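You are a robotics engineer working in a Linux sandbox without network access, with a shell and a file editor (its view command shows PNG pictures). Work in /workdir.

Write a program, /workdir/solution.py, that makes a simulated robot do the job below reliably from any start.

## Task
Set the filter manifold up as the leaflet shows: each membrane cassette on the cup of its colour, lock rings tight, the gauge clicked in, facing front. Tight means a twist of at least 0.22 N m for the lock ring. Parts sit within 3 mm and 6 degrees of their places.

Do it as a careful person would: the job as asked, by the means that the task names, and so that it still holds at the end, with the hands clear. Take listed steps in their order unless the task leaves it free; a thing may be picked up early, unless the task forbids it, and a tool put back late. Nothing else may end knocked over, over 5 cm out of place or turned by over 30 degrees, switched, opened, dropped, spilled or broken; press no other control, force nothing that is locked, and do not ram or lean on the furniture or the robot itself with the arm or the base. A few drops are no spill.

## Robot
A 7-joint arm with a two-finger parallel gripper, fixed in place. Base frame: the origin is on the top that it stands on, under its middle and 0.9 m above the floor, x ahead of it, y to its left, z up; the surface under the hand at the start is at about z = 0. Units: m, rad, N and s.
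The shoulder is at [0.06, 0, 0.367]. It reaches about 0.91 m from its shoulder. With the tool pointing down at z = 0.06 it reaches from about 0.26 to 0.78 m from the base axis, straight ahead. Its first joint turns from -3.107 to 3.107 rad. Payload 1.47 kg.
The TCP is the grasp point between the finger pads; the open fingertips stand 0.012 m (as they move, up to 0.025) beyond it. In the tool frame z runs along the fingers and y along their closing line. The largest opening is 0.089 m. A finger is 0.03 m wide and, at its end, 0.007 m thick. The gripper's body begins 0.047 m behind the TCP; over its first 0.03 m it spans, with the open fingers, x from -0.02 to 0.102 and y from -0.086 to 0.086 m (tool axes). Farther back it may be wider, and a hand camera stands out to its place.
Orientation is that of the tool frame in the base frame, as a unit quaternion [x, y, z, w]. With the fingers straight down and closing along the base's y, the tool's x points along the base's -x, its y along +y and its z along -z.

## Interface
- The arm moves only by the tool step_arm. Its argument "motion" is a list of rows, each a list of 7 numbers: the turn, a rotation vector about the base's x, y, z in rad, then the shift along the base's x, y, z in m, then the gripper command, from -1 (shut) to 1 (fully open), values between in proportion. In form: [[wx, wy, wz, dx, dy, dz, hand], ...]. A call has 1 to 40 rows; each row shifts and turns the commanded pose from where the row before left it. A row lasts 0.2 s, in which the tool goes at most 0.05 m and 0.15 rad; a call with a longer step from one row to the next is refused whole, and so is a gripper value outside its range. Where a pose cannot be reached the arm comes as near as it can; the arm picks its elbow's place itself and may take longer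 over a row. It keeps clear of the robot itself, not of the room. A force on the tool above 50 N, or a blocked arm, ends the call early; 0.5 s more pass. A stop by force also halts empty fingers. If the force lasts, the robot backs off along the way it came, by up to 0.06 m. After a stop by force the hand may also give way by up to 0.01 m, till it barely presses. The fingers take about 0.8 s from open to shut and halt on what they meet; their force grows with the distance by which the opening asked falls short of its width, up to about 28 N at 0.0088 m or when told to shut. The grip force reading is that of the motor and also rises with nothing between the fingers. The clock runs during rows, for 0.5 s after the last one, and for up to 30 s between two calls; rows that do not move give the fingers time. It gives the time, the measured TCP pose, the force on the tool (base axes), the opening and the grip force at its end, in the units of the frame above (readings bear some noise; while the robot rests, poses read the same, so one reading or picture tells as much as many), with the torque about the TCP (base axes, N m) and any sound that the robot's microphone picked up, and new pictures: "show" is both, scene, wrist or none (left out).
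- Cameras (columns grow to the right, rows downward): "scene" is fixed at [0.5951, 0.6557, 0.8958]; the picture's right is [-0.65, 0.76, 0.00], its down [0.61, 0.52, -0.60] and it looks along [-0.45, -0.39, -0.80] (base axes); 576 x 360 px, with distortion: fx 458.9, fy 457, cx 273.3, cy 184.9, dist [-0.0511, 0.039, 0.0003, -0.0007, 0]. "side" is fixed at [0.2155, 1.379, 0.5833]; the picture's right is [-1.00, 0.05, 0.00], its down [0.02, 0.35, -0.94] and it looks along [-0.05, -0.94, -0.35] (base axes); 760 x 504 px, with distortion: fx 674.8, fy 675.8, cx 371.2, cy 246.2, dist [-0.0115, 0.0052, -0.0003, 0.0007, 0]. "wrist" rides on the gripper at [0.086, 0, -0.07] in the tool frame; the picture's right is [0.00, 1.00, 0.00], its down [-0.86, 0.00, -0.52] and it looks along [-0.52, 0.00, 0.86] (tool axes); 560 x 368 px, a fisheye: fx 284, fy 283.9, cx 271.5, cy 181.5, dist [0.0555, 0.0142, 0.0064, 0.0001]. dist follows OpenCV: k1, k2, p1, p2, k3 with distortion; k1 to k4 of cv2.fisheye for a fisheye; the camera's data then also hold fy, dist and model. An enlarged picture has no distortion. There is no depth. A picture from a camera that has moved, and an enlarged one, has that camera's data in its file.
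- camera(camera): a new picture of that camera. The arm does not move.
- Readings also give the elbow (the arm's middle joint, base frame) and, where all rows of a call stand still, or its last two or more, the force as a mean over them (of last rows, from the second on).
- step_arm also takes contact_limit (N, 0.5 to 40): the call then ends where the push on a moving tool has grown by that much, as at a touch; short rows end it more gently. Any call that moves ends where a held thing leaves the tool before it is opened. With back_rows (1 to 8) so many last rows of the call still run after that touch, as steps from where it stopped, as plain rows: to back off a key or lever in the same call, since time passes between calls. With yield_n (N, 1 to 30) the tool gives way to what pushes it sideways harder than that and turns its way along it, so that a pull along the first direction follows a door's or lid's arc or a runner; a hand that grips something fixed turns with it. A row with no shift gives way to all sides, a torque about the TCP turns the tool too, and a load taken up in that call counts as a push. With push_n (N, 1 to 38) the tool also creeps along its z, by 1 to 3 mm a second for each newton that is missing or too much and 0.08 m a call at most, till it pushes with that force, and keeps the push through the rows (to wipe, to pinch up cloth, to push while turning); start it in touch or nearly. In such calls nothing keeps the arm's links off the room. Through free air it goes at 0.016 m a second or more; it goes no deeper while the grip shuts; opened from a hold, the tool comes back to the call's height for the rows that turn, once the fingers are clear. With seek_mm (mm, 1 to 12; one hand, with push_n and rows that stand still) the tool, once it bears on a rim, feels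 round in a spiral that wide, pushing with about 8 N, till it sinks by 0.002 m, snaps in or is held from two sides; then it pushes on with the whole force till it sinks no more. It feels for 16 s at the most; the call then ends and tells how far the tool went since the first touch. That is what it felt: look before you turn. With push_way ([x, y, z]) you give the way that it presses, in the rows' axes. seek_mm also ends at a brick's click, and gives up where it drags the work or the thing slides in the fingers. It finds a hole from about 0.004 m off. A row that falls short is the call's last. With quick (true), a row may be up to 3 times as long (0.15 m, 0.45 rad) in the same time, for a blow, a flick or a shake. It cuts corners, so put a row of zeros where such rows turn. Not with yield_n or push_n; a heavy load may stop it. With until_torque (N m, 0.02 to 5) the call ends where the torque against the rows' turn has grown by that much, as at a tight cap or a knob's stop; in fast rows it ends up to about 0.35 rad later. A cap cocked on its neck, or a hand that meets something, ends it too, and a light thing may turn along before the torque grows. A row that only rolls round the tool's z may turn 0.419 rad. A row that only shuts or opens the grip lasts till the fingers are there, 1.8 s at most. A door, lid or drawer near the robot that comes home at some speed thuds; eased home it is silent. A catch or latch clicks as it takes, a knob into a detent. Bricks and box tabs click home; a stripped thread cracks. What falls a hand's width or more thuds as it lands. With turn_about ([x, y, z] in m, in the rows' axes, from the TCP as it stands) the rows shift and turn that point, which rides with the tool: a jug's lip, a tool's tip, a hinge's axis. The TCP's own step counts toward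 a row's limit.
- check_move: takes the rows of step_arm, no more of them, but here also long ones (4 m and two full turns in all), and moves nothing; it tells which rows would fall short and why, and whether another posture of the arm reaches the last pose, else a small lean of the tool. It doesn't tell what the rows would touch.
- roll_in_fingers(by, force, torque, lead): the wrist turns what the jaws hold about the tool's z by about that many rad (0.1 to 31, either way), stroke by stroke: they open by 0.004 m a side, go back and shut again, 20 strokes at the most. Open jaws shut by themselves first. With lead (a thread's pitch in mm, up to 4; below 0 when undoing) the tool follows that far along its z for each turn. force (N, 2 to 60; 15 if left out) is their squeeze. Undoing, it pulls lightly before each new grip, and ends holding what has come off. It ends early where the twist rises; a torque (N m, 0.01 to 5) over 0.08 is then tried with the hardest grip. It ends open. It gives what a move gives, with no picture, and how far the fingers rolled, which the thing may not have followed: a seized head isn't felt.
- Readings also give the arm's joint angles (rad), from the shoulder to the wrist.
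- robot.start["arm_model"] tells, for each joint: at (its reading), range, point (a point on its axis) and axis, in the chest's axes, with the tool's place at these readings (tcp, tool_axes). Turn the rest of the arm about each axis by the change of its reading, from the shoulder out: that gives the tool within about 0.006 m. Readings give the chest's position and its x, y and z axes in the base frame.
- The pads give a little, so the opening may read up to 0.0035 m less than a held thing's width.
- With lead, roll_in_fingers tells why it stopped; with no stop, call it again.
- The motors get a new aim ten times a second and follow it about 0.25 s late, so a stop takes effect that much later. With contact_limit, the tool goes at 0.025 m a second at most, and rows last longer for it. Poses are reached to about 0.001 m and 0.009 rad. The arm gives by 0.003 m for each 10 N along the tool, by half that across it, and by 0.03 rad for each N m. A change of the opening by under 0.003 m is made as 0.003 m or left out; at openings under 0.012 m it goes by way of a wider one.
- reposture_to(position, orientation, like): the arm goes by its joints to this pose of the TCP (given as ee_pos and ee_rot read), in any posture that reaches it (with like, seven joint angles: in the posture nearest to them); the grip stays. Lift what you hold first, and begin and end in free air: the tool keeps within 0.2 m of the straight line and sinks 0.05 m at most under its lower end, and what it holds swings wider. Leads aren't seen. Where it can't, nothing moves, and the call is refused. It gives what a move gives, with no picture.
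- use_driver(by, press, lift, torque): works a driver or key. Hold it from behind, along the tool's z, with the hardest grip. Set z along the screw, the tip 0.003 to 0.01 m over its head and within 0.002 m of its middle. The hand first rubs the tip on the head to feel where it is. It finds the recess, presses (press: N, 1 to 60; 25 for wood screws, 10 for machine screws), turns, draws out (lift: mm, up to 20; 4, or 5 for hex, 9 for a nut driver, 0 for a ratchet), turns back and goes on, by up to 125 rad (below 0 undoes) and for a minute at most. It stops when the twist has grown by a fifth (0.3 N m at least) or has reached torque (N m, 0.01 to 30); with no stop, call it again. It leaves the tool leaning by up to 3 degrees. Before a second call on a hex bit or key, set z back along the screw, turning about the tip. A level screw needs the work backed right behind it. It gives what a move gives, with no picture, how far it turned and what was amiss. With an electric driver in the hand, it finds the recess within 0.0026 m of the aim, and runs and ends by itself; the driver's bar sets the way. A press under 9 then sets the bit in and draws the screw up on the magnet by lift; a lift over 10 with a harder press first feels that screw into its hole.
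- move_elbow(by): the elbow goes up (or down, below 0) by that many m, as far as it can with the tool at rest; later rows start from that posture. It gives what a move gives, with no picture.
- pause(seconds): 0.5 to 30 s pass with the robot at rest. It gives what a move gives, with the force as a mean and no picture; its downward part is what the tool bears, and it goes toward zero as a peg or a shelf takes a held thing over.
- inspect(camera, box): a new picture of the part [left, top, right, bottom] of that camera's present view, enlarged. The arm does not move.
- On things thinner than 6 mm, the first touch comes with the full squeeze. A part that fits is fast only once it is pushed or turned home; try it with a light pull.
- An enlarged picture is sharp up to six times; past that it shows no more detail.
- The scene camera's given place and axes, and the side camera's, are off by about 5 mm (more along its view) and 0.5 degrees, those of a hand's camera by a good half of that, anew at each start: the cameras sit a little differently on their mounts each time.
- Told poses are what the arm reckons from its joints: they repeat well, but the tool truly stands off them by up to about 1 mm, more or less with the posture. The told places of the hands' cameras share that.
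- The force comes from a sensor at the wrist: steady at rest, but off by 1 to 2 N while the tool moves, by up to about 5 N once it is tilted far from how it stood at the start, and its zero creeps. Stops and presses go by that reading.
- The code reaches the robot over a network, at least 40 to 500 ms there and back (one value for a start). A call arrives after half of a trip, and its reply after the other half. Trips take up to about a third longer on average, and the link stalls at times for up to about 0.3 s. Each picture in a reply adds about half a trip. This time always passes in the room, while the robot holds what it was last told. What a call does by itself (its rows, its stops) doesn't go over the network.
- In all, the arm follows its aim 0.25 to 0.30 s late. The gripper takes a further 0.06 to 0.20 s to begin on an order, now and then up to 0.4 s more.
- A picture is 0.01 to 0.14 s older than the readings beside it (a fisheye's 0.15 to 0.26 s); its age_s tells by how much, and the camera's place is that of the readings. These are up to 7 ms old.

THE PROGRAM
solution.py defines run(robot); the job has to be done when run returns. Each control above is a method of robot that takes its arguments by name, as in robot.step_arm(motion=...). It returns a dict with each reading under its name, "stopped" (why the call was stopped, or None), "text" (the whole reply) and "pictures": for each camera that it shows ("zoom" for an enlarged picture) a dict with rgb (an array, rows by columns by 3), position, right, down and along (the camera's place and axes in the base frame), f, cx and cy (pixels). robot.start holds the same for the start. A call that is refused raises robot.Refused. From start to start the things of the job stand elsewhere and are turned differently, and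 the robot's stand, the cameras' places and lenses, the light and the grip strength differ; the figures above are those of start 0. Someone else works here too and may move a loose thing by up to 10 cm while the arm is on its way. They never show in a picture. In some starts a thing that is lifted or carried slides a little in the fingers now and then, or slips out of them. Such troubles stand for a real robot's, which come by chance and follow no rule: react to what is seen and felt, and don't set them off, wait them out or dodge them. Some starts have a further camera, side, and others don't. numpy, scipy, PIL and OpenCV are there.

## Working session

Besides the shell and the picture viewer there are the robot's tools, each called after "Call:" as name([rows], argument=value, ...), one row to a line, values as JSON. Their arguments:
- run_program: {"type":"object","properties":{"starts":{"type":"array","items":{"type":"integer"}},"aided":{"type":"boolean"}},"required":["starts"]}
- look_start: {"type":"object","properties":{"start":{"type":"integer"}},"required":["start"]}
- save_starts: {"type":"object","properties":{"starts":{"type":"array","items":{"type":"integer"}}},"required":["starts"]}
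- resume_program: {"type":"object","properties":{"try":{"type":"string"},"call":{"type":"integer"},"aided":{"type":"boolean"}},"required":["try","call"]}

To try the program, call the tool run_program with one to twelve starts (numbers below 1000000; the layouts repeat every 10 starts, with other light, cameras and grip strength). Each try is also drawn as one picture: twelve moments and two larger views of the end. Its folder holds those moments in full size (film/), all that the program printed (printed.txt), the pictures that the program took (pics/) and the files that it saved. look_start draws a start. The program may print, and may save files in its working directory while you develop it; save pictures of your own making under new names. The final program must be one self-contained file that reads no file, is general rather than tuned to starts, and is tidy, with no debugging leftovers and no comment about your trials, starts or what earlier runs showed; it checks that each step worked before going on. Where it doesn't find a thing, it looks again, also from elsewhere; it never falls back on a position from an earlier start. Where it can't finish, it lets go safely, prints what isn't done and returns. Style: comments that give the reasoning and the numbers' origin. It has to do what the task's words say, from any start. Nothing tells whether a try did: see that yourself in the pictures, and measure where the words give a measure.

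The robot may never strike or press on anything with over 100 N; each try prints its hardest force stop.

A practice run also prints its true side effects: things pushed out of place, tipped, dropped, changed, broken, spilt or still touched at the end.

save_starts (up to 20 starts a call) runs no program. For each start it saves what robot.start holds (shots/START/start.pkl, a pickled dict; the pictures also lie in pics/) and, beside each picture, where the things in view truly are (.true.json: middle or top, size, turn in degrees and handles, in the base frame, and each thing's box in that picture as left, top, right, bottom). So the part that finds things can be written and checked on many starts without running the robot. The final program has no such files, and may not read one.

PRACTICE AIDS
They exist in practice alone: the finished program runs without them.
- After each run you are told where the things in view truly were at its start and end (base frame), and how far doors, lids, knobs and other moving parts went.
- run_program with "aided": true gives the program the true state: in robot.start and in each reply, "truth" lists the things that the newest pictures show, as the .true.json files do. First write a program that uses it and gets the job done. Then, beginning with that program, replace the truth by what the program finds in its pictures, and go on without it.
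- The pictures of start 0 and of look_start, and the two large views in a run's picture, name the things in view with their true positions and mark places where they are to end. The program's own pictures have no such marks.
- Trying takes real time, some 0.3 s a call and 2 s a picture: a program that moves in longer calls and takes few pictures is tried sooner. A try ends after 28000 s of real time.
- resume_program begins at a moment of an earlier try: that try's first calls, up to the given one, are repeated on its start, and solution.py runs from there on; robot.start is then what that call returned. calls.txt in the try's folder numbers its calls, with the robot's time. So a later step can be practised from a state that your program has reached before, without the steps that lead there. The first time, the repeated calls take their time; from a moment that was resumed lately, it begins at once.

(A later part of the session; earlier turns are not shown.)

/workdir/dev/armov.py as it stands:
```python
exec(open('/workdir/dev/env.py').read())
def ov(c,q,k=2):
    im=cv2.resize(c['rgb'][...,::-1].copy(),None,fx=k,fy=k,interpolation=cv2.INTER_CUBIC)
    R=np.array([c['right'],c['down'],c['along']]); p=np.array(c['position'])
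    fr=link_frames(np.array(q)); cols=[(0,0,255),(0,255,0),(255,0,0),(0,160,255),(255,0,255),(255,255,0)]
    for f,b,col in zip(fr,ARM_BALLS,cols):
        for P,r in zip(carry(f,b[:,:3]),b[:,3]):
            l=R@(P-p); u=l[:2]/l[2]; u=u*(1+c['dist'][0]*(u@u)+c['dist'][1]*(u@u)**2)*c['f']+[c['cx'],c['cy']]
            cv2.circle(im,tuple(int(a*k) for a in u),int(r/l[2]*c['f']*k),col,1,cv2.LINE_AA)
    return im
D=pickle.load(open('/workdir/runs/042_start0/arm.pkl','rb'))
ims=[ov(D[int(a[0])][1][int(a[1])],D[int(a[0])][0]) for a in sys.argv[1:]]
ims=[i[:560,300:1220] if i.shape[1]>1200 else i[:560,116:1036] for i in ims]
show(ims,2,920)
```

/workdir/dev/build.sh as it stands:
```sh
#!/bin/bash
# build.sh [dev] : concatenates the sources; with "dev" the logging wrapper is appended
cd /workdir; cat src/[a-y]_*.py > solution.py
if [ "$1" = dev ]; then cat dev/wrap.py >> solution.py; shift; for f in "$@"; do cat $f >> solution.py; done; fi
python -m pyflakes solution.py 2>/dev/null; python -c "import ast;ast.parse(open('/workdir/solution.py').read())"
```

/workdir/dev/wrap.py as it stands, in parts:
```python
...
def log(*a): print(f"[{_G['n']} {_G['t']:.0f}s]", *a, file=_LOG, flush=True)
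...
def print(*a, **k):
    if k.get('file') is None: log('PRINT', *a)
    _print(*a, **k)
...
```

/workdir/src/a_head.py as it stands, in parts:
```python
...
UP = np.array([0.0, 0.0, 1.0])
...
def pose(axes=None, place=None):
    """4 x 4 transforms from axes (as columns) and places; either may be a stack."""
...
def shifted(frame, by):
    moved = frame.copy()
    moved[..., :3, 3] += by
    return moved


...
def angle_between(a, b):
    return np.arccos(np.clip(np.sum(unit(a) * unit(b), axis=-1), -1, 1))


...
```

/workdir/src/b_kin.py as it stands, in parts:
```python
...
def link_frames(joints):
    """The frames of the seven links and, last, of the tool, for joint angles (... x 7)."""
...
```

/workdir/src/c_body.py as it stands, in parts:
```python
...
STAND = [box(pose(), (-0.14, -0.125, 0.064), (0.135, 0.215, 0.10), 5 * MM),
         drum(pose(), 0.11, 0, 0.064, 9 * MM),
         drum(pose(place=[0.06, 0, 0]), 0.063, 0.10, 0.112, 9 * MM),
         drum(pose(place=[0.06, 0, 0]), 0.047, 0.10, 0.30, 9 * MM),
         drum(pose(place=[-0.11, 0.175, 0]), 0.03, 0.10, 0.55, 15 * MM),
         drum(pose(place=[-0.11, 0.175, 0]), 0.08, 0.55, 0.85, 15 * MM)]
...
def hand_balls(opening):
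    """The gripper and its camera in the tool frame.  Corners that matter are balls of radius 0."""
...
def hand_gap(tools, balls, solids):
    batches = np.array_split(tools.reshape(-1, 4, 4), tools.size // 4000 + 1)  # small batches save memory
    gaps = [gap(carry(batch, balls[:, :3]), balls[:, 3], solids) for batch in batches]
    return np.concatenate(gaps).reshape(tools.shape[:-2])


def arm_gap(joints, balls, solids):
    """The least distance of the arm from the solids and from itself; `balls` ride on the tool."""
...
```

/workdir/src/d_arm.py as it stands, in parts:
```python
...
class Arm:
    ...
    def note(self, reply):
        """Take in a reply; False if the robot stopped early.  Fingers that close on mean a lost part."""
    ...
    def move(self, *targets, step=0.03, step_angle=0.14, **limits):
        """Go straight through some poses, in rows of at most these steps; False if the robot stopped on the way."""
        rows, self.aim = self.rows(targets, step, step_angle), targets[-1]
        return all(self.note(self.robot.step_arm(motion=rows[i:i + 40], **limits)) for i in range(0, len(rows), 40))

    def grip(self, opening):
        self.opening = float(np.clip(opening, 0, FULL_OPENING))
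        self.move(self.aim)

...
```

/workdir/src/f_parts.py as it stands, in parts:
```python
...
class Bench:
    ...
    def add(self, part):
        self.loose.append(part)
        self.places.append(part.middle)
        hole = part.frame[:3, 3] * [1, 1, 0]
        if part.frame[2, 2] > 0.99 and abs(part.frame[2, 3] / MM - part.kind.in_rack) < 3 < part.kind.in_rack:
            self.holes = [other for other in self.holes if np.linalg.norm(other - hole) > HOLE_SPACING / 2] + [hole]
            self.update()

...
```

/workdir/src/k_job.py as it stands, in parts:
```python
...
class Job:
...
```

View /workdir/dev/v.png

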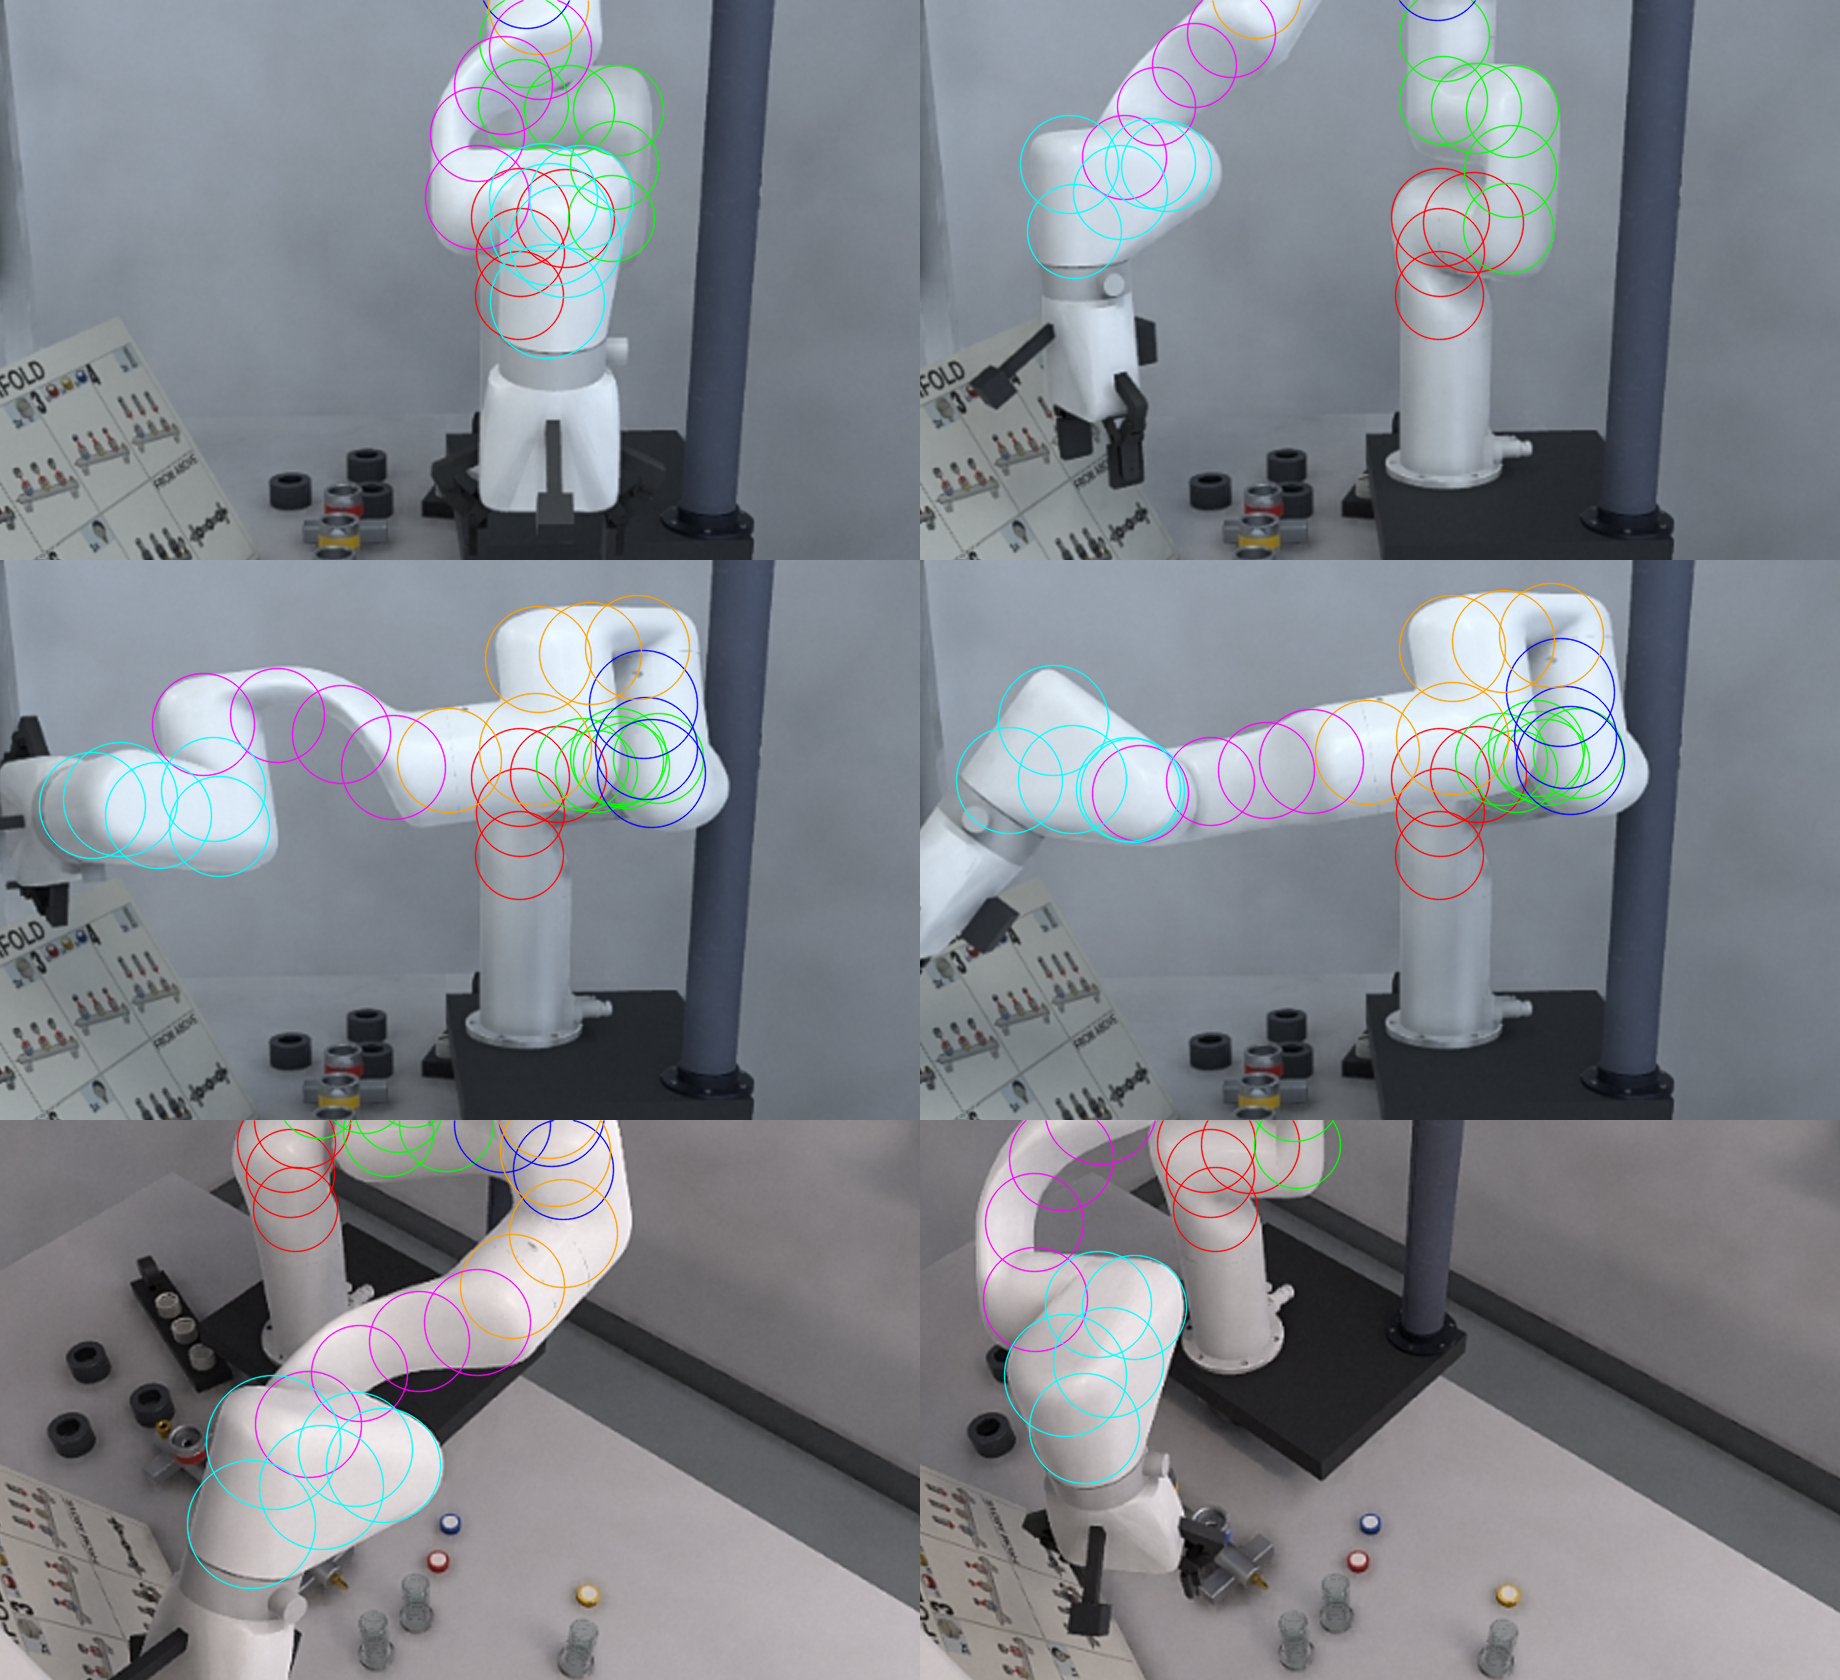

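```bash
cd /workdir; cat > dev/x1.py <<'E'
def J(a): return np.round(a,2).tolist()
PAIRS=[([0.4, -0.45, 0.0, 2.3, -2.74, -0.51, 2.06],[0.02, -0.26, 0.01, 2.47, -1.37, 0.03, 0.93]),
([0.93, 0.32, -0.63, 2.41, -2.75, -0.5, 2.07],[0.41, -0.45, 0.0, 2.3, -2.75, -0.5, 2.07]),
([0.76, 0.37, -1.18, 2.54, -1.94, -0.24, 1.8],[-0.19, -0.35, -0.3, 2.85, -0.34, 0.86, -0.4]),
([-0.61, 0.42, 1.56, 2.32, 1.75, -0.52, -2.56],[0.17, -0.07, 0.48, 2.64, 0.42, 0.72, -2.34]),
([-0.77, 0.22, 0.95, 2.36, 2.13, -1.18, -1.43],[-1.56, 0.91, 1.99, 2.41, 2.09, -1.21, -1.45]),
([-0.7, -0.16, -0.86, 2.49, -1.62, 0.16, -1.18],[-1.2, 0.46, -0.38, 2.28, -2.78, -0.94, -0.03])]
def experiment(robot):
    arm = Job(robot).arm; r = robot._r
    def go(q, like=None):
        tool = link_frames(q)[-1]
        try: reply = r.reposture_to(position=tool[:3, 3].tolist(), like=(q if like is None else like).tolist(), orientation=Rotation.from_matrix(tool[:3, :3]).as_quat().tolist())
        except r.Refused: return 'X'
        t = reply['time_s'] - arm.state['time_s']; arm.aim = tool; arm.note(reply)
        return f'{np.abs(arm.joints - q).max():.2f}/{t:.1f}s'
    def creep(q, step=0.25):
        n = int((np.abs(q - arm.joints)/[1,1,1,1,1,1,3]).max() / step) + 1
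        return ' '.join(go(x) for x in np.linspace(arm.joints, q, n + 1)[1:])
    home = np.array([0,-0.4,0,2.3,0,1.2,0.])
    for a, b in PAIRS:
        a, b = np.array(a), np.array(b)
        log('home', creep(home, 0.5)); log('direct from home to b', go(b)); log('home', creep(home, 0.5))
        log('to a', creep(a), J(arm.joints))
        log('   a->b', go(b), 'tcp', link_frames(a)[-1][:3,3]*1000, link_frames(b)[-1][:3,3]*1000)
        log('   creep', creep(b, 0.2), J(arm.joints))
        log('   b->a', go(a), J(arm.joints))
E
dev/build.sh dev dev/x1.py
```

```text
(no output)
```

Call:
run_program(starts=[2], aided=true)

```text
start 2: the program ran to its end; ended at 200 s after 132 calls; force stops 0; side effects: none; picture: runs/043_start2/film.png
truly, at the start (base frame, m): filter manifold middle [0.472, -0.157, 0.038], turned -24.0 degrees; filter support middle [0.566, -0.394, 0.023], turned -26.0 degrees; blue membrane cassette middle [0.318, 0.112, 0.006], turned -36.0 degrees; filter funnel middle [0.355, 0.039, 0.038], turned -72.0 degrees; filter support middle [0.62, -0.42, 0.023], turned -26.0 degrees; yellow membrane cassette middle [0.201, 0.027, 0.006], turned -34.0 degrees; filter funnel middle [0.302, 0.186, 0.038], turned -53.0 degrees; filter support middle [0.673, -0.447, 0.023], turned -26.0 degrees; red membrane cassette middle [0.2, -0.067, 0.006], turned -8.0 degrees; filter funnel middle [0.195, 0.191, 0.038], turned -49.0 degrees; lock ring middle [0.728, -0.179, 0.016], turned -57.0 degrees; lock ring middle [0.691, -0.264, 0.016], turned -57.0 degrees; lock ring middle [0.837, -0.268, 0.016], turned -56.0 degrees; vacuum gauge middle [0.727, -0.473, 0.04], turned -26.0 degrees; filter manifold leaflet middle [0.63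, 0.102, 0.133], turned -38.0 degrees
truly, at the end (base frame, m): filter manifold middle [0.472, -0.157, 0.038], turned -24.0 degrees; filter support middle [0.566, -0.394, 0.023], turned -26.0 degrees; blue membrane cassette middle [0.318, 0.112, 0.006], turned -36.0 degrees; filter funnel middle [0.355, 0.039, 0.038], turned -72.0 degrees; filter support middle [0.62, -0.42, 0.023], turned -26.0 degrees; yellow membrane cassette middle [0.201, 0.027, 0.006], turned -34.0 degrees; filter funnel middle [0.302, 0.186, 0.038], turned -53.0 degrees; filter support middle [0.673, -0.447, 0.023], turned -26.0 degrees; red membrane cassette middle [0.2, -0.067, 0.006], turned -8.0 degrees; filter funnel middle [0.195, 0.191, 0.038], turned -49.0 degrees; lock ring middle [0.728, -0.179, 0.016], turned -57.0 degrees; lock ring middle [0.691, -0.264, 0.016], turned -57.0 degrees; lock ring middle [0.837, -0.268, 0.016], turned -56.0 degrees; vacuum gauge middle [0.727, -0.473, 0.04], turned -26.0 degrees
```

```bash
cd /workdir; cut -c1-260 runs/043_start2/log.txt
```

```text
[1 0s] home 0.02/1.9s 0.04/1.5s 0.02/1.6s 0.00/1.6s
[1 0s] direct from home to b 0.03/2.5s
[1 0s] home 0.01/1.5s 0.01/1.5s 0.01/1.4s
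[1 0s] to a 0.01/1.2s 0.01/1.1s 0.02/1.2s 0.02/1.2s 0.01/1.3s 0.02/1.1s 0.01/1.3s 0.07/1.1s 0.03/1.3s 0.11/1.1s 0.10/1.2s [0.31, -0.46, 0.05, 2.31, -2.65, -0.52, 1.96]
[1 0s]    a->b 0.03/2.3s tcp [394.9 220.9 419.4] [562.3  82.2 383.8]
[1 0s]    creep 0.03/0.9s [0.04, -0.26, -0.02, 2.47, -1.39, 0.03, 0.95]
[1 0s]    b->a 0.08/2.4s [0.32, -0.46, 0.05, 2.31, -2.67, -0.52, 1.99]
[1 0s] home 0.05/1.4s 0.02/1.5s 0.02/1.4s 0.02/1.4s 0.01/1.4s 0.00/1.4s
[1 0s] direct from home to b 0.10/4.0s
[1 0s] home 0.09/1.4s 0.01/1.4s 0.01/1.5s 0.02/1.4s 0.00/1.4s 0.01/1.4s
[1 0s] to a 0.01/1.2s 0.02/1.2s 0.01/1.2s 0.11/1.2s 0.02/1.2s 0.10/1.2s 0.18/1.1s 0.06/1.2s 0.12/1.2s 0.04/1.2s 0.06/1.2s [0.96, 0.33, -0.67, 2.42, -2.71, -0.5, 2.01]
[1 0s]    a->b 0.08/1.8s tcp [317.2 113.  119.2] [395.5 222.8 419.7]
[1 0s]    creep 0.09/0.9s [0.34, -0.45, 0.03, 2.31, -2.67, -0.52, 1.98]
[1 0s]    b->a 0.04/1.8s [0.96, 0.33, -0.67, 2.42, -2.72, -0.5, 2.03]
[1 0s] home 0.05/1.4s 0.05/1.4s 0.08/1.4s 0.01/1.4s 0.01/1.4s 0.00/1.5s
[1 0s] direct from home to b 0.03/1.5s
[1 0s] home 0.00/1.2s 0.01/1.4s
[1 0s] to a 0.02/1.2s 0.02/1.2s 0.02/1.2s 0.16/1.1s 0.05/1.3s 0.04/1.1s 0.07/1.2s 0.07/1.2s [0.77, 0.36, -1.19, 2.56, -1.88, -0.23, 1.73]
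[1 0s]    a->b 0.00/3.3s tcp [418.5 -99.8 126.3] [ 261.9 -132.8  172.4]
[1 0s]    creep 0.01/0.9s [-0.19, -0.35, -0.3, 2.85, -0.34, 0.86, -0.39]
[1 0s]    b->a 0.07/3.3s [0.78, 0.38, -1.21, 2.56, -1.87, -0.25, 1.73]
[1 0s] home 0.03/1.4s 0.18/1.5s 0.01/1.4s 0.01/1.5s
[1 0s] direct from home to b 0.13/3.5s
[1 0s] home 0.01/2.2s 0.01/2.2s
[1 0s] to a 0.01/1.3s 0.03/1.4s 0.22/1.3s 0.04/1.3s 0.03/1.4s 0.14/1.2s 0.01/1.4s [-0.61, 0.43, 1.56, 2.32, 1.74, -0.53, -2.55]
[1 0s]    a->b 0.02/2.4s tcp [456.9 284.2 263.5] [298.6 226.8 162.6]
[1 0s]    creep 0.02/0.9s [0.19, -0.07, 0.46, 2.64, 0.42, 0.72, -2.34]
[1 0s]    b->a 0.01/2.4s [-0.61, 0.43, 1.56, 2.32, 1.74, -0.53, -2.56]
[1 0s] home 0.02/1.6s 0.07/1.6s 0.01/1.7s 0.01/1.6s
[1 0s] direct from home to b 0.01/5.6s
[1 0s] home 0.02/1.5s 0.07/1.4s 0.02/1.5s 0.01/1.6s 0.01/1.5s
[1 0s] to a 0.01/1.1s 0.02/1.2s 0.03/1.2s 0.05/1.2s 0.17/1.2s 0.24/1.2s 0.32/1.3s 0.01/1.3s 0.10/1.2s 0.04/1.2s [-0.73, 0.2, 0.91, 2.36, 2.14, -1.17, -1.44]
[1 0s]    a->b 0.01/2.1s tcp [ 356.3 -159.5  285.9] [384.1 -52.5 282.9]
[1 0s]    creep 0.01/0.9s [-1.55, 0.92, 1.99, 2.41, 2.08, -1.22, -1.45]
[1 0s]    b->a 0.03/2.2s [-0.74, 0.21, 0.92, 2.36, 2.13, -1.17, -1.43]
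[1 0s] home 0.01/1.4s 0.15/1.4s 0.02/1.5s 0.01/1.4s 0.01/1.5s
[1 0s] direct from home to b 0.06/4.0s
[1 0s] home 0.04/1.5s 0.08/1.4s 0.02/1.4s 0.07/1.4s 0.01/1.6s 0.01/1.4s
[1 0s] to a 0.02/1.2s 0.03/1.2s 0.01/1.3s 0.02/1.1s 0.03/1.2s 0.03/1.3s 0.04/1.2s [-0.74, -0.15, -0.83, 2.49, -1.63, 0.14, -1.17]
[1 0s]    a->b 0.04/2.2s tcp [ 114.2 -486.4  285.7] [ 116.9 -209.6  149.1]
[1 0s]    creep 0.04/0.9s [-1.17, 0.46, -0.42, 2.28, -2.76, -0.94, -0.06]
[1 0s]    b->a 0.04/2.2s [-0.74, -0.15, -0.82, 2.49, -1.61, 0.15, -1.18]
[1 0s] cpu 0.93098795 real 240.52588558197021
```

```bash
cd /workdir; cat > dev/t.py <<'E'
exec(open('/workdir/dev/env.py').read())
import re,ast
seen=set()
for f in sorted(glob.glob('runs/03[7]*/log.txt')):
    L=open(f).read().split('\n'); step=''; last=''
    for l in L:
        if '=== ' in l: step=l.split('===')[1][:22]
        if 'REFUSED rep' in l:
            a,b=map(np.array,ast.literal_eval(l[l.index('(['):])); Q=np.linspace(a,b,25); B=hand_balls(.05)
            T=link_frames(Q)[-1]; g=min(arm_gap(Q,B,STAND).min(),hand_gap(T,B,STAND).min())
            if g>.009 and (f,tuple(a)) not in seen:
                seen.add((f,tuple(a))); tilt=np.degrees(angle_between(T[:,:3,2],-UP))
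                print(f[9:16],l.split()[0],step,'|',last,'| tilt',tilt[[0,6,12,18,24]].round(),'z',(T[[0,12,24],2,3]*1000).round(),(T[0,:2,3]*1000).round(),(T[-1,:2,3]*1000).round())
        elif l and 'TRUTH' not in l and ' fit ' not in l: last=l.split(']',1)[-1].split()[0]
E
python dev/t.py
```

```text
start41 [688  fit gauge port | locate_held | tilt [24. 27. 27. 25. 22.] z [175. 141. 149.] [ 370. -322.] [ 360. -213.]
start41 [692  fit gauge port | locate_held | tilt [22. 28. 32. 32. 31.] z [151. 213. 314.] [ 360. -215.] [ 423. -238.]
start41 [722  fit gauge port | locate_held | tilt [31. 32. 29. 25. 26.] z [201. 195. 190.] [ 281. -434.] [220. -62.]
start42 [246  fit cassette blue | locate_held | tilt [ 0. 12. 25. 37. 48.] z [119. 248. 420.] [317. 113.] [395. 223.]
start42 [249  fit cassette blue | locate_held | tilt [48. 54. 58. 58. 53.] z [419. 424. 384.] [395. 221.] [563.  77.]
start44 [152  fit support blue | locate_held | tilt [37. 35. 33. 30. 26.] z [222. 201. 195.] [416. 184.] [375. 315.]
start44 [189  fit support yellow | locate_held | tilt [60. 58. 55. 51. 46.] z [355. 355. 339.] [487. 175.] [324. 487.]
start44 [193  fit support yellow | travel | tilt [37. 39. 33. 22. 15.] z [263. 202. 163.] [457. 284.] [299. 227.]
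start44 [202  fit support yellow | travel | tilt [29. 28. 24. 18. 15.] z [183. 124. 164.] [412. 296.] [294. 223.]
start46 [307  fit cassette red | locate_held | tilt [30. 29. 25. 18. 15.] z [195. 178. 172.] [394. 220.] [223. -24.]
start46 [400  fit funnel red | locate_held | tilt [51. 48. 38. 24. 15.] z [360. 300. 265.] [503. 188.] [224. -27.]
start46 [648  fit lock ring red | stroke | tilt [43. 34. 23. 12. 13.] z [286. 228. 283.] [ 356. -159.] [384. -52.]
start48 [292  fit cassette blue | locate_held | tilt [17.  2. 10. 18. 21.] z [218. 128. 126.] [233. -34.] [419. -95.]
start48 [295  fit cassette blue | locate_held | tilt [21. 25. 22. 13. 15.] z [126. 144. 172.] [ 418. -100.] [ 259. -139.]
start49 [214  fit support red | locate_held | tilt [20. 23. 23. 21. 18.] z [153. 147. 150.] [364. 153.] [304. 282.]
start57 [385  fit funnel red | locate_held | tilt [ 0. 17. 31. 39. 41.] z [160. 202. 271.] [289. 155.] [468. 294.]
start57 [845  regain [ 319.3 -203.9 | go_in | tilt [28. 25. 21. 19. 22.] z [173. 157. 163.] [ 182. -374.] [ 105. -196.]
start57 [944  regain [ 319.3 -203.9 | go_in | tilt [35. 31. 24. 20. 23.] z [211. 175. 172.] [ 173. -407.] [ 106. -196.]
start57 [1051  regain [ 319.3 -203.9 | go_in | tilt [42. 36. 28. 22. 27.] z [255. 192. 185.] [ 115. -449.] [  99. -194.]
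start57 [1104  regain [ 319.3 -203.9 | go_in | tilt [42. 36. 27. 22. 27.] z [255. 190. 185.] [ 117. -445.] [  96. -190.]
start57 [1171  regain [ 319.3 -203.9 | travel | tilt [49. 47. 36. 24. 28.] z [350. 249. 189.] [ 336. -360.] [ 102. -195.]
start57 [1181  regain [ 319.3 -203.9 | travel | tilt [50. 45. 30. 16. 27.] z [337. 238. 189.] [ 133. -489.] [ 116. -210.]
start57 [1185  regain [ 319.3 -203.9 | travel | tilt [43. 39. 26. 14. 28.] z [286. 193. 149.] [ 114. -486.] [ 117. -210.]
```

```bash
cd /workdir; cat > dev/x1.py <<'E'
def J(a): return np.round(a,2).tolist()
def experiment(robot):
    arm = Job(robot).arm; r = robot._r
    def go(q):
        q = np.array(q, float); tool = link_frames(q)[-1]
        T = link_frames(np.linspace(arm.joints, q, 5))[-1]; up = T[:, 2, :3]
        info = f'tilt {np.degrees(angle_between(T[:,:3,2],-UP)).round()} tip {np.degrees(angle_between(up, up[0])).round()} w {arm.width*1000:.0f}'
        try: reply = r.reposture_to(position=tool[:3, 3].tolist(), like=q.tolist(), orientation=Rotation.from_matrix(tool[:3, :3]).as_quat().tolist())
        except r.Refused: log('   X ', J(q), info); return False
        t = reply['time_s'] - arm.state['time_s']; arm.aim = tool; arm.note(reply)
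        log('   ok', J(q), info, f'{np.abs(arm.joints - q).max():.2f}/{t:.1f}s'); return True
    def creep(q, step=0.15):
        n = int((np.abs(q - arm.joints)/[1,1,1,1,1,1,3]).max() / step) + 1
        for x in np.linspace(arm.joints, q, n + 1)[1:]:
            if not go(x): break
    home = np.array([0.3,-0.4,0,2.3,0,np.pi+0.4-2.3,0.])
    go(home)
    down = pose(arm.tool[:3,:3], [0.318,0.112,0.029]); arm.grip(0.05)
    arm.move(shifted(down, .12*UP)); arm.move(down, step=.01); arm.grip(.015); arm.move(shifted(down, .15*UP), step=.01)
    go(home)
    for d in (0.2,0.4,0.6,0.9):
        if go(home - [0,0,0,0,0,d,0]): go(home)
    for d in (0.3,0.6,1.2):
        if go(home + [0,0,0,0,d,0,0]): go(home)
    go(home + [0,0,0,0,0,0,2.5]); go(home)
    a, b = np.array([0.4, -0.45, 0.0, 2.3, -2.74, -0.51, 2.06]), np.array([0.02, -0.26, 0.01, 2.47, -1.37, 0.03, 0.93])
    log('flip'); go(b); go(a); creep(b, 0.3); creep(a, 0.3); go(b); go(home)
    a, b = np.array([0.76, 0.37, -1.18, 2.54, -1.94, -0.24, 1.8]), np.array([-0.19, -0.35, -0.3, 2.85, -0.34, 0.86, -0.4])
    log('second'); creep(home, 0.3); go(b); go(a); creep(a, 0.25); go(b)
E
dev/build.sh dev dev/x1.py
```

```text
(no output)
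```

Call:
run_program(starts=[2], aided=true)

```text
start 2: the program ran to its end; ended at 79 s after 43 calls; force stops 0; side effects: none; picture: runs/044_start2/film.png
truly, at the start (base frame, m): filter manifold middle [0.472, -0.157, 0.038], turned -24.0 degrees; filter support middle [0.566, -0.394, 0.023], turned -26.0 degrees; blue membrane cassette middle [0.318, 0.112, 0.006], turned -36.0 degrees; filter funnel middle [0.355, 0.039, 0.038], turned -72.0 degrees; filter support middle [0.62, -0.42, 0.023], turned -26.0 degrees; yellow membrane cassette middle [0.201, 0.027, 0.006], turned -34.0 degrees; filter funnel middle [0.302, 0.186, 0.038], turned -53.0 degrees; filter support middle [0.673, -0.447, 0.023], turned -26.0 degrees; red membrane cassette middle [0.2, -0.067, 0.006], turned -8.0 degrees; filter funnel middle [0.195, 0.191, 0.038], turned -49.0 degrees; lock ring middle [0.728, -0.179, 0.016], turned -57.0 degrees; lock ring middle [0.691, -0.264, 0.016], turned -57.0 degrees; lock ring middle [0.837, -0.268, 0.016], turned -56.0 degrees; vacuum gauge middle [0.727, -0.473, 0.04], turned -26.0 degrees; filter manifold leaflet middle [0.63, 0.102, 0.133], turned -38.0 degrees
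truly, at the end (base frame, m): filter manifold middle [0.472, -0.157, 0.038], turned -24.0 degrees; filter support middle [0.566, -0.394, 0.023], turned -26.0 degrees; blue membrane cassette middle [0.579, -0.131, 0.006], turned -121.0 degrees; filter funnel middle [0.355, 0.039, 0.038], turned -72.0 degrees; filter support middle [0.62, -0.42, 0.023], turned -26.0 degrees; yellow membrane cassette middle [0.201, 0.027, 0.006], turned -34.0 degrees; filter funnel middle [0.303, 0.188, 0.038], turned -53.0 degrees; filter support middle [0.673, -0.447, 0.023], turned -26.0 degrees; red membrane cassette middle [0.2, -0.067, 0.006], turned -8.0 degrees; filter funnel middle [0.195, 0.191, 0.038], turned -49.0 degrees; lock ring middle [0.728, -0.179, 0.016], turned -57.0 degrees; lock ring middle [0.691, -0.264, 0.016], turned -57.0 degrees; lock ring middle [0.837, -0.268, 0.016], turned -56.0 degrees; vacuum gauge middle [0.727, -0.473, 0.04], turned -26.0 degrees; filter manifold leaflet middle [0.63, 0.102, 0.133], turned -38.0 degrees
```

```bash
cd /workdir; cut -c1-260 runs/044_start2/log.txt
```

```text
[1 0s]    ok [0.3, -0.4, 0.0, 2.3, 0.0, 1.24, 0.0] tilt [0. 4. 5. 4. 0.] tip [0. 4. 5. 4. 0.] w 89 0.00/3.9s
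[6 16s]    ok [0.3, -0.4, 0.0, 2.3, 0.0, 1.24, 0.0] tilt [0. 0. 0. 0. 0.] tip [0. 0. 0. 0. 0.] w 25 0.01/1.6s
[6 16s]    ok [0.3, -0.4, 0.0, 2.3, 0.0, 1.04, 0.0] tilt [ 0.  3.  6.  9. 11.] tip [ 0.  3.  6.  9. 11.] w 24 0.01/1.1s
[6 16s]    ok [0.3, -0.4, 0.0, 2.3, 0.0, 1.24, 0.0] tilt [11.  9.  6.  3.  0.] tip [ 0.  3.  6.  9. 11.] w 24 0.01/1.2s
[6 16s]    ok [0.3, -0.4, 0.0, 2.3, 0.0, 0.84, 0.0] tilt [ 0.  6. 12. 17. 23.] tip [ 0.  6. 11. 17. 23.] w 25 0.02/1.3s
[6 16s]    ok [0.3, -0.4, 0.0, 2.3, 0.0, 1.24, 0.0] tilt [23. 17. 11.  6.  0.] tip [ 0.  6. 11. 17. 23.] w 24 0.08/1.5s
[6 16s]    ok [0.3, -0.4, 0.0, 2.3, 0.0, 0.64, 0.0] tilt [ 4. 12. 19. 27. 34.] tip [ 0.  8. 15. 23. 30.] w 14 0.02/1.5s
[6 16s]    ok [0.3, -0.4, 0.0, 2.3, 0.0, 1.24, 0.0] tilt [34. 26. 17.  9.  0.] tip [ 0.  9. 17. 26. 34.] w 14 0.03/1.5s
[6 16s]    ok [0.3, -0.4, 0.0, 2.3, 0.0, 0.34, 0.0] tilt [ 0. 13. 26. 39. 52.] tip [ 0. 13. 26. 39. 51.] w 14 0.04/2.0s
[6 16s]    ok [0.3, -0.4, 0.0, 2.3, 0.0, 1.24, 0.0] tilt [52. 39. 26. 13.  0.] tip [ 0. 13. 26. 39. 52.] w 14 0.04/1.9s
[6 16s]    ok [0.3, -0.4, 0.0, 2.3, 0.3, 1.24, 0.0] tilt [ 0.  4.  8. 12. 16.] tip [ 0.  4.  8. 12. 16.] w 14 0.01/1.2s
[6 16s]    ok [0.3, -0.4, 0.0, 2.3, 0.0, 1.24, 0.0] tilt [16. 12.  8.  4.  0.] tip [ 0.  4.  8. 12. 16.] w 14 0.01/1.2s
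[6 16s]    ok [0.3, -0.4, 0.0, 2.3, 0.6, 1.24, 0.0] tilt [ 0.  8. 16. 24. 32.] tip [ 0.  8. 16. 24. 32.] w 14 0.02/1.6s
[6 16s]    ok [0.3, -0.4, 0.0, 2.3, 0.0, 1.24, 0.0] tilt [32. 24. 16.  8.  0.] tip [ 0.  8. 16. 24. 32.] w 14 0.01/1.6s
[6 16s]    ok [0.3, -0.4, 0.0, 2.3, 1.2, 1.24, 0.0] tilt [ 0. 16. 33. 49. 65.] tip [ 0. 16. 32. 48. 64.] w 14 0.03/2.2s
[6 16s]    ok [0.3, -0.4, 0.0, 2.3, 0.0, 1.24, 0.0] tilt [64. 49. 32. 16.  0.] tip [ 0. 16. 32. 49. 64.] w 14 0.02/2.3s
[6 16s]    ok [0.3, -0.4, 0.0, 2.3, 0.0, 1.24, 2.5] tilt [0. 0. 0. 0. 0.] tip [0. 0. 0. 0. 0.] w 14 0.00/3.7s
[6 16s]    ok [0.3, -0.4, 0.0, 2.3, 0.0, 1.24, 0.0] tilt [0. 0. 0. 0. 0.] tip [0. 0. 0. 0. 0.] w 14 0.01/3.7s
[6 16s] flip
[6 16s]    ok [0.02, -0.26, 0.01, 2.47, -1.37, 0.03, 0.93] tilt [ 0. 21. 39. 50. 53.] tip [ 0. 21. 39. 50. 53.] w 14 0.02/2.4s
[6 16s]    ok [0.4, -0.45, 0.0, 2.3, -2.74, -0.51, 2.06] tilt [53. 58. 58. 54. 48.] tip [0. 5. 5. 1. 6.] w 14 0.09/2.4s
[6 16s]    ok [0.26, -0.42, 0.04, 2.34, -2.4, -0.41, 1.77] tilt [48. 49. 51. 52. 53.] tip [0. 2. 3. 5. 6.] w 14 0.08/1.2s
[6 16s]    ok [0.2, -0.38, 0.03, 2.38, -2.14, -0.3, 1.56] tilt [53. 54. 55. 56. 57.] tip [0. 1. 2. 3. 4.] w 14 0.08/1.1s
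[6 16s]    ok [0.14, -0.34, 0.02, 2.41, -1.88, -0.19, 1.35] tilt [57. 58. 58. 58. 59.] tip [0. 1. 1. 2. 2.] w 14 0.05/1.4s
[6 16s]    ok [0.08, -0.3, 0.02, 2.44, -1.63, -0.08, 1.14] tilt [58. 58. 58. 58. 57.] tip [0. 0. 0. 1. 1.] w 14 0.03/1.2s
[6 16s]    ok [0.02, -0.26, 0.01, 2.47, -1.37, 0.03, 0.93] tilt [57. 57. 56. 54. 53.] tip [0. 1. 2. 3. 4.] w 14 0.05/1.4s
[6 16s]    ok [0.13, -0.3, -0.03, 2.43, -1.66, -0.07, 1.16] tilt [53. 54. 56. 57. 57.] tip [0. 1. 3. 4. 4.] w 14 0.04/1.3s
[6 16s]    ok [0.2, -0.34, -0.02, 2.4, -1.93, -0.18, 1.39] tilt [57. 58. 58. 59. 59.] tip [0. 1. 1. 1. 1.] w 14 0.24/1.1s
[6 16s]    ok [0.27, -0.37, -0.01, 2.37, -2.2, -0.29, 1.61] tilt [59. 59. 58. 58. 57.] tip [0. 0. 0. 1. 2.] w 14 0.14/1.4s
[6 16s]    ok [0.33, -0.41, -0.01, 2.33, -2.47, -0.4, 1.84] tilt [57. 56. 55. 54. 53.] tip [0. 1. 2. 3. 5.] w 14 0.08/1.1s
[6 16s]    ok [0.4, -0.45, 0.0, 2.3, -2.74, -0.51, 2.06] tilt [53. 52. 50. 49. 48.] tip [0. 1. 3. 4. 6.] w 14 0.08/1.3s
[6 16s]    ok [0.02, -0.26, 0.01, 2.47, -1.37, 0.03, 0.93] tilt [48. 54. 58. 58. 53.] tip [ 0.  7. 11. 11.  6.] w 14 0.03/2.3s
[6 16s]    ok [0.3, -0.4, 0.0, 2.3, 0.0, 1.24, 0.0] tilt [53. 49. 38. 21.  0.] tip [ 0.  5. 16. 33. 53.] w 14 0.01/2.5s
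[6 16s] second
[6 16s]    ok [0.3, -0.4, 0.0, 2.3, 0.0, 1.24, 0.0] tilt [0. 0. 0. 0. 0.] tip [0. 0. 0. 0. 0.] w 14 0.01/0.9s
[6 16s]    ok [-0.19, -0.35, -0.3, 2.85, -0.34, 0.86, -0.4] tilt [ 0.  4.  8. 11. 14.] tip [ 0.  4.  8. 12. 15.] w 14 0.01/1.5s
[6 16s]    ok [0.76, 0.37, -1.18, 2.54, -1.94, -0.24, 1.8] tilt [14. 17. 24. 26. 21.] tip [ 0. 19. 32. 38. 34.] w 14 0.07/3.3s
[6 16s]    ok [0.76, 0.37, -1.18, 2.54, -1.94, -0.24, 1.8] tilt [21. 21. 21. 21. 21.] tip [0. 0. 0. 0. 0.] w 14 0.07/0.9s
[6 16s]    ok [-0.19, -0.35, -0.3, 2.85, -0.34, 0.86, -0.4] tilt [21. 25. 23. 17. 14.] tip [ 0.  7. 14. 24. 35.] w 14 0.00/3.3s
[6 16s] cpu 0.848307465 real 106.22871208190918
```

```bash
cd /workdir; python - <<'E'
s=open('dev/x1.py').read()
s=s.replace("[0.318,0.112,0.029]","[0.318,0.112,0.027]").replace("for d in (0.2,0.4,0.6,0.9):","for d in (0.9,):").replace("for d in (0.3,0.6,1.2):","for d in (1.2,):").replace("    go(home + [0,0,0,0,0,0,2.5]); go(home)\n","")
open('dev/x1.py','w').write(s)
E
dev/build.sh dev dev/x1.py
```

```text
(no output)
```

Call:
run_program(starts=[42], aided=true)

```text
start 42: the program ran to its end; ended at 59 s after 31 calls; force stops 0; side effects: none; picture: runs/045_start42/film.png
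truly, at the start (base frame, m): filter manifold middle [0.472, -0.157, 0.038], turned -24.0 degrees; filter support middle [0.566, -0.394, 0.023], turned -26.0 degrees; blue membrane cassette middle [0.318, 0.112, 0.006], turned -36.0 degrees; filter funnel middle [0.355, 0.039, 0.038], turned -72.0 degrees; filter support middle [0.62, -0.42, 0.023], turned -26.0 degrees; yellow membrane cassette middle [0.201, 0.027, 0.006], turned -34.0 degrees; filter funnel middle [0.302, 0.186, 0.038], turned -53.0 degrees; filter support middle [0.673, -0.447, 0.023], turned -26.0 degrees; red membrane cassette middle [0.2, -0.067, 0.006], turned -8.0 degrees; filter funnel middle [0.195, 0.191, 0.038], turned -49.0 degrees; lock ring middle [0.728, -0.179, 0.016], turned -57.0 degrees; lock ring middle [0.691, -0.264, 0.016], turned -57.0 degrees; lock ring middle [0.837, -0.268, 0.016], turned -56.0 degrees; vacuum gauge middle [0.727, -0.473, 0.04], turned -26.0 degrees; filter manifold leaflet middle [0.63, 0.102, 0.133], turned -38.0 degrees
truly, at the end (base frame, m): filter manifold middle [0.472, -0.157, 0.038], turned -24.0 degrees; filter support middle [0.566, -0.394, 0.023], turned -26.0 degrees; blue membrane cassette middle [0.553, -0.14, 0.006], turned -162.0 degrees; filter funnel middle [0.356, 0.038, 0.038], turned -72.0 degrees; filter support middle [0.62, -0.42, 0.023], turned -26.0 degrees; yellow membrane cassette middle [0.201, 0.027, 0.006], turned -34.0 degrees; filter funnel middle [0.302, 0.189, 0.038], turned -51.0 degrees; filter support middle [0.673, -0.447, 0.023], turned -26.0 degrees; red membrane cassette middle [0.2, -0.067, 0.006], turned -8.0 degrees; filter funnel middle [0.195, 0.191, 0.038], turned -49.0 degrees; lock ring middle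 [0.728, -0.179, 0.016], turned -57.0 degrees; lock ring middle [0.691, -0.264, 0.016], turned -57.0 degrees; lock ring middle [0.837, -0.268, 0.016], turned -56.0 degrees; vacuum gauge middle [0.727, -0.473, 0.04], turned -26.0 degrees; filter manifold leaflet middle [0.63, 0.102, 0.133], turned -38.0 degrees
```

```bash
cd /workdir; cut -c1-260 runs/045_start42/log.txt
```

```text
[1 0s]    ok [0.3, -0.4, 0.0, 2.3, 0.0, 1.24, 0.0] tilt [ 0. 27. 38. 28.  0.] tip [ 0. 27. 38. 28.  0.] w 89 0.01/5.0s
[6 18s]    ok [0.3, -0.4, 0.0, 2.3, 0.0, 1.24, 0.0] tilt [0. 0. 0. 0. 0.] tip [0. 0. 0. 0. 0.] w 25 0.01/1.7s
[6 18s]    ok [0.3, -0.4, 0.0, 2.3, 0.0, 0.34, 0.0] tilt [ 0. 13. 26. 39. 52.] tip [ 0. 13. 26. 39. 51.] w 25 0.02/2.0s
[6 18s]    ok [0.3, -0.4, 0.0, 2.3, 0.0, 1.24, 0.0] tilt [51. 39. 26. 13.  0.] tip [ 0. 13. 26. 39. 51.] w 25 0.03/2.0s
[6 18s]    ok [0.3, -0.4, 0.0, 2.3, 1.2, 1.24, 0.0] tilt [ 0. 16. 32. 49. 65.] tip [ 0. 16. 33. 49. 65.] w 25 0.01/2.4s
[6 18s]    ok [0.3, -0.4, 0.0, 2.3, 0.0, 1.24, 0.0] tilt [64. 48. 32. 16.  0.] tip [ 0. 16. 32. 48. 64.] w 25 0.01/2.3s
[6 18s] flip
[6 18s]    X  [0.02, -0.26, 0.01, 2.47, -1.37, 0.03, 0.93] tilt [ 0. 21. 39. 50. 53.] tip [ 0. 21. 39. 50. 53.] w 24
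[6 18s]    X  [0.4, -0.45, 0.0, 2.3, -2.74, -0.51, 2.06] tilt [ 0. 42. 70. 71. 48.] tip [ 0. 42. 70. 72. 48.] w 24
[6 18s]    ok [0.23, -0.37, 0.01, 2.33, -0.27, 1.0, 0.18] tilt [ 0.  4.  9. 13. 17.] tip [ 0.  4.  9. 13. 17.] w 24 0.01/1.8s
[6 18s]    ok [0.18, -0.34, 0.01, 2.37, -0.55, 0.76, 0.37] tilt [17. 21. 25. 29. 32.] tip [ 0.  4.  8. 12. 15.] w 24 0.02/1.3s
[6 18s]    ok [0.13, -0.32, 0.01, 2.4, -0.82, 0.52, 0.56] tilt [32. 35. 39. 41. 44.] tip [ 0.  3.  7.  9. 12.] w 24 0.01/1.3s
[6 18s]    ok [0.07, -0.29, 0.01, 2.44, -1.1, 0.27, 0.74] tilt [44. 46. 48. 50. 51.] tip [0. 2. 5. 6. 8.] w 24 0.02/2.1s
[6 18s]    ok [0.02, -0.26, 0.01, 2.47, -1.37, 0.03, 0.93] tilt [51. 52. 53. 53. 53.] tip [0. 1. 2. 3. 4.] w 24 0.06/1.3s
[6 18s]    ok [0.04, -0.3, 0.05, 2.44, -1.64, -0.09, 1.16] tilt [53. 55. 56. 57. 57.] tip [0. 1. 2. 3. 4.] w 24 0.05/1.3s
[6 18s]    ok [0.13, -0.34, 0.04, 2.4, -1.92, -0.2, 1.38] tilt [57. 58. 58. 58. 58.] tip [0. 1. 1. 1. 1.] w 24 0.28/1.2s
[6 18s]    ok [0.22, -0.38, 0.03, 2.37, -2.19, -0.3, 1.61] tilt [59. 59. 58. 58. 57.] tip [0. 0. 1. 1. 2.] w 24 0.46/1.2s
[6 18s]    ok [0.31, -0.41, 0.01, 2.33, -2.47, -0.41, 1.84] tilt [58. 58. 57. 55. 53.] tip [0. 0. 2. 4. 6.] w 12 0.08/1.9s
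[6 18s]    ok [0.4, -0.45, 0.0, 2.3, -2.74, -0.51, 2.06] tilt [53. 52. 50. 49. 48.] tip [0. 1. 3. 4. 6.] w 15 0.09/2.1s
[6 18s]    ok [0.02, -0.26, 0.01, 2.47, -1.37, 0.03, 0.93] tilt [48. 54. 58. 58. 53.] tip [ 0.  7. 11. 11.  6.] w 15 0.02/2.6s
[6 18s]    ok [0.3, -0.4, 0.0, 2.3, 0.0, 1.24, 0.0] tilt [53. 50. 39. 21.  0.] tip [ 0.  5. 16. 33. 53.] w 15 0.01/2.5s
[6 18s] second
[6 18s]    ok [0.3, -0.4, 0.0, 2.3, 0.0, 1.24, 0.0] tilt [0. 0. 0. 0. 0.] tip [0. 0. 0. 0. 0.] w 15 0.00/1.0s
[6 18s]    ok [-0.19, -0.35, -0.3, 2.85, -0.34, 0.86, -0.4] tilt [ 0.  4.  8. 12. 14.] tip [ 0.  4.  8. 12. 15.] w 15 0.01/1.6s
[6 18s]    ok [0.76, 0.37, -1.18, 2.54, -1.94, -0.24, 1.8] tilt [14. 17. 24. 26. 21.] tip [ 0. 19. 32. 38. 34.] w 15 0.09/3.4s
[6 18s]    ok [0.76, 0.37, -1.18, 2.54, -1.94, -0.24, 1.8] tilt [21. 21. 21. 21. 21.] tip [0. 0. 0. 0. 0.] w 15 0.09/1.0s
[6 18s]    ok [-0.19, -0.35, -0.3, 2.85, -0.34, 0.86, -0.4] tilt [21. 25. 23. 17. 14.] tip [ 0.  6. 14. 24. 35.] w 15 0.01/3.4s
[6 18s] cpu 0.702213377 real 88.01218295097351
```

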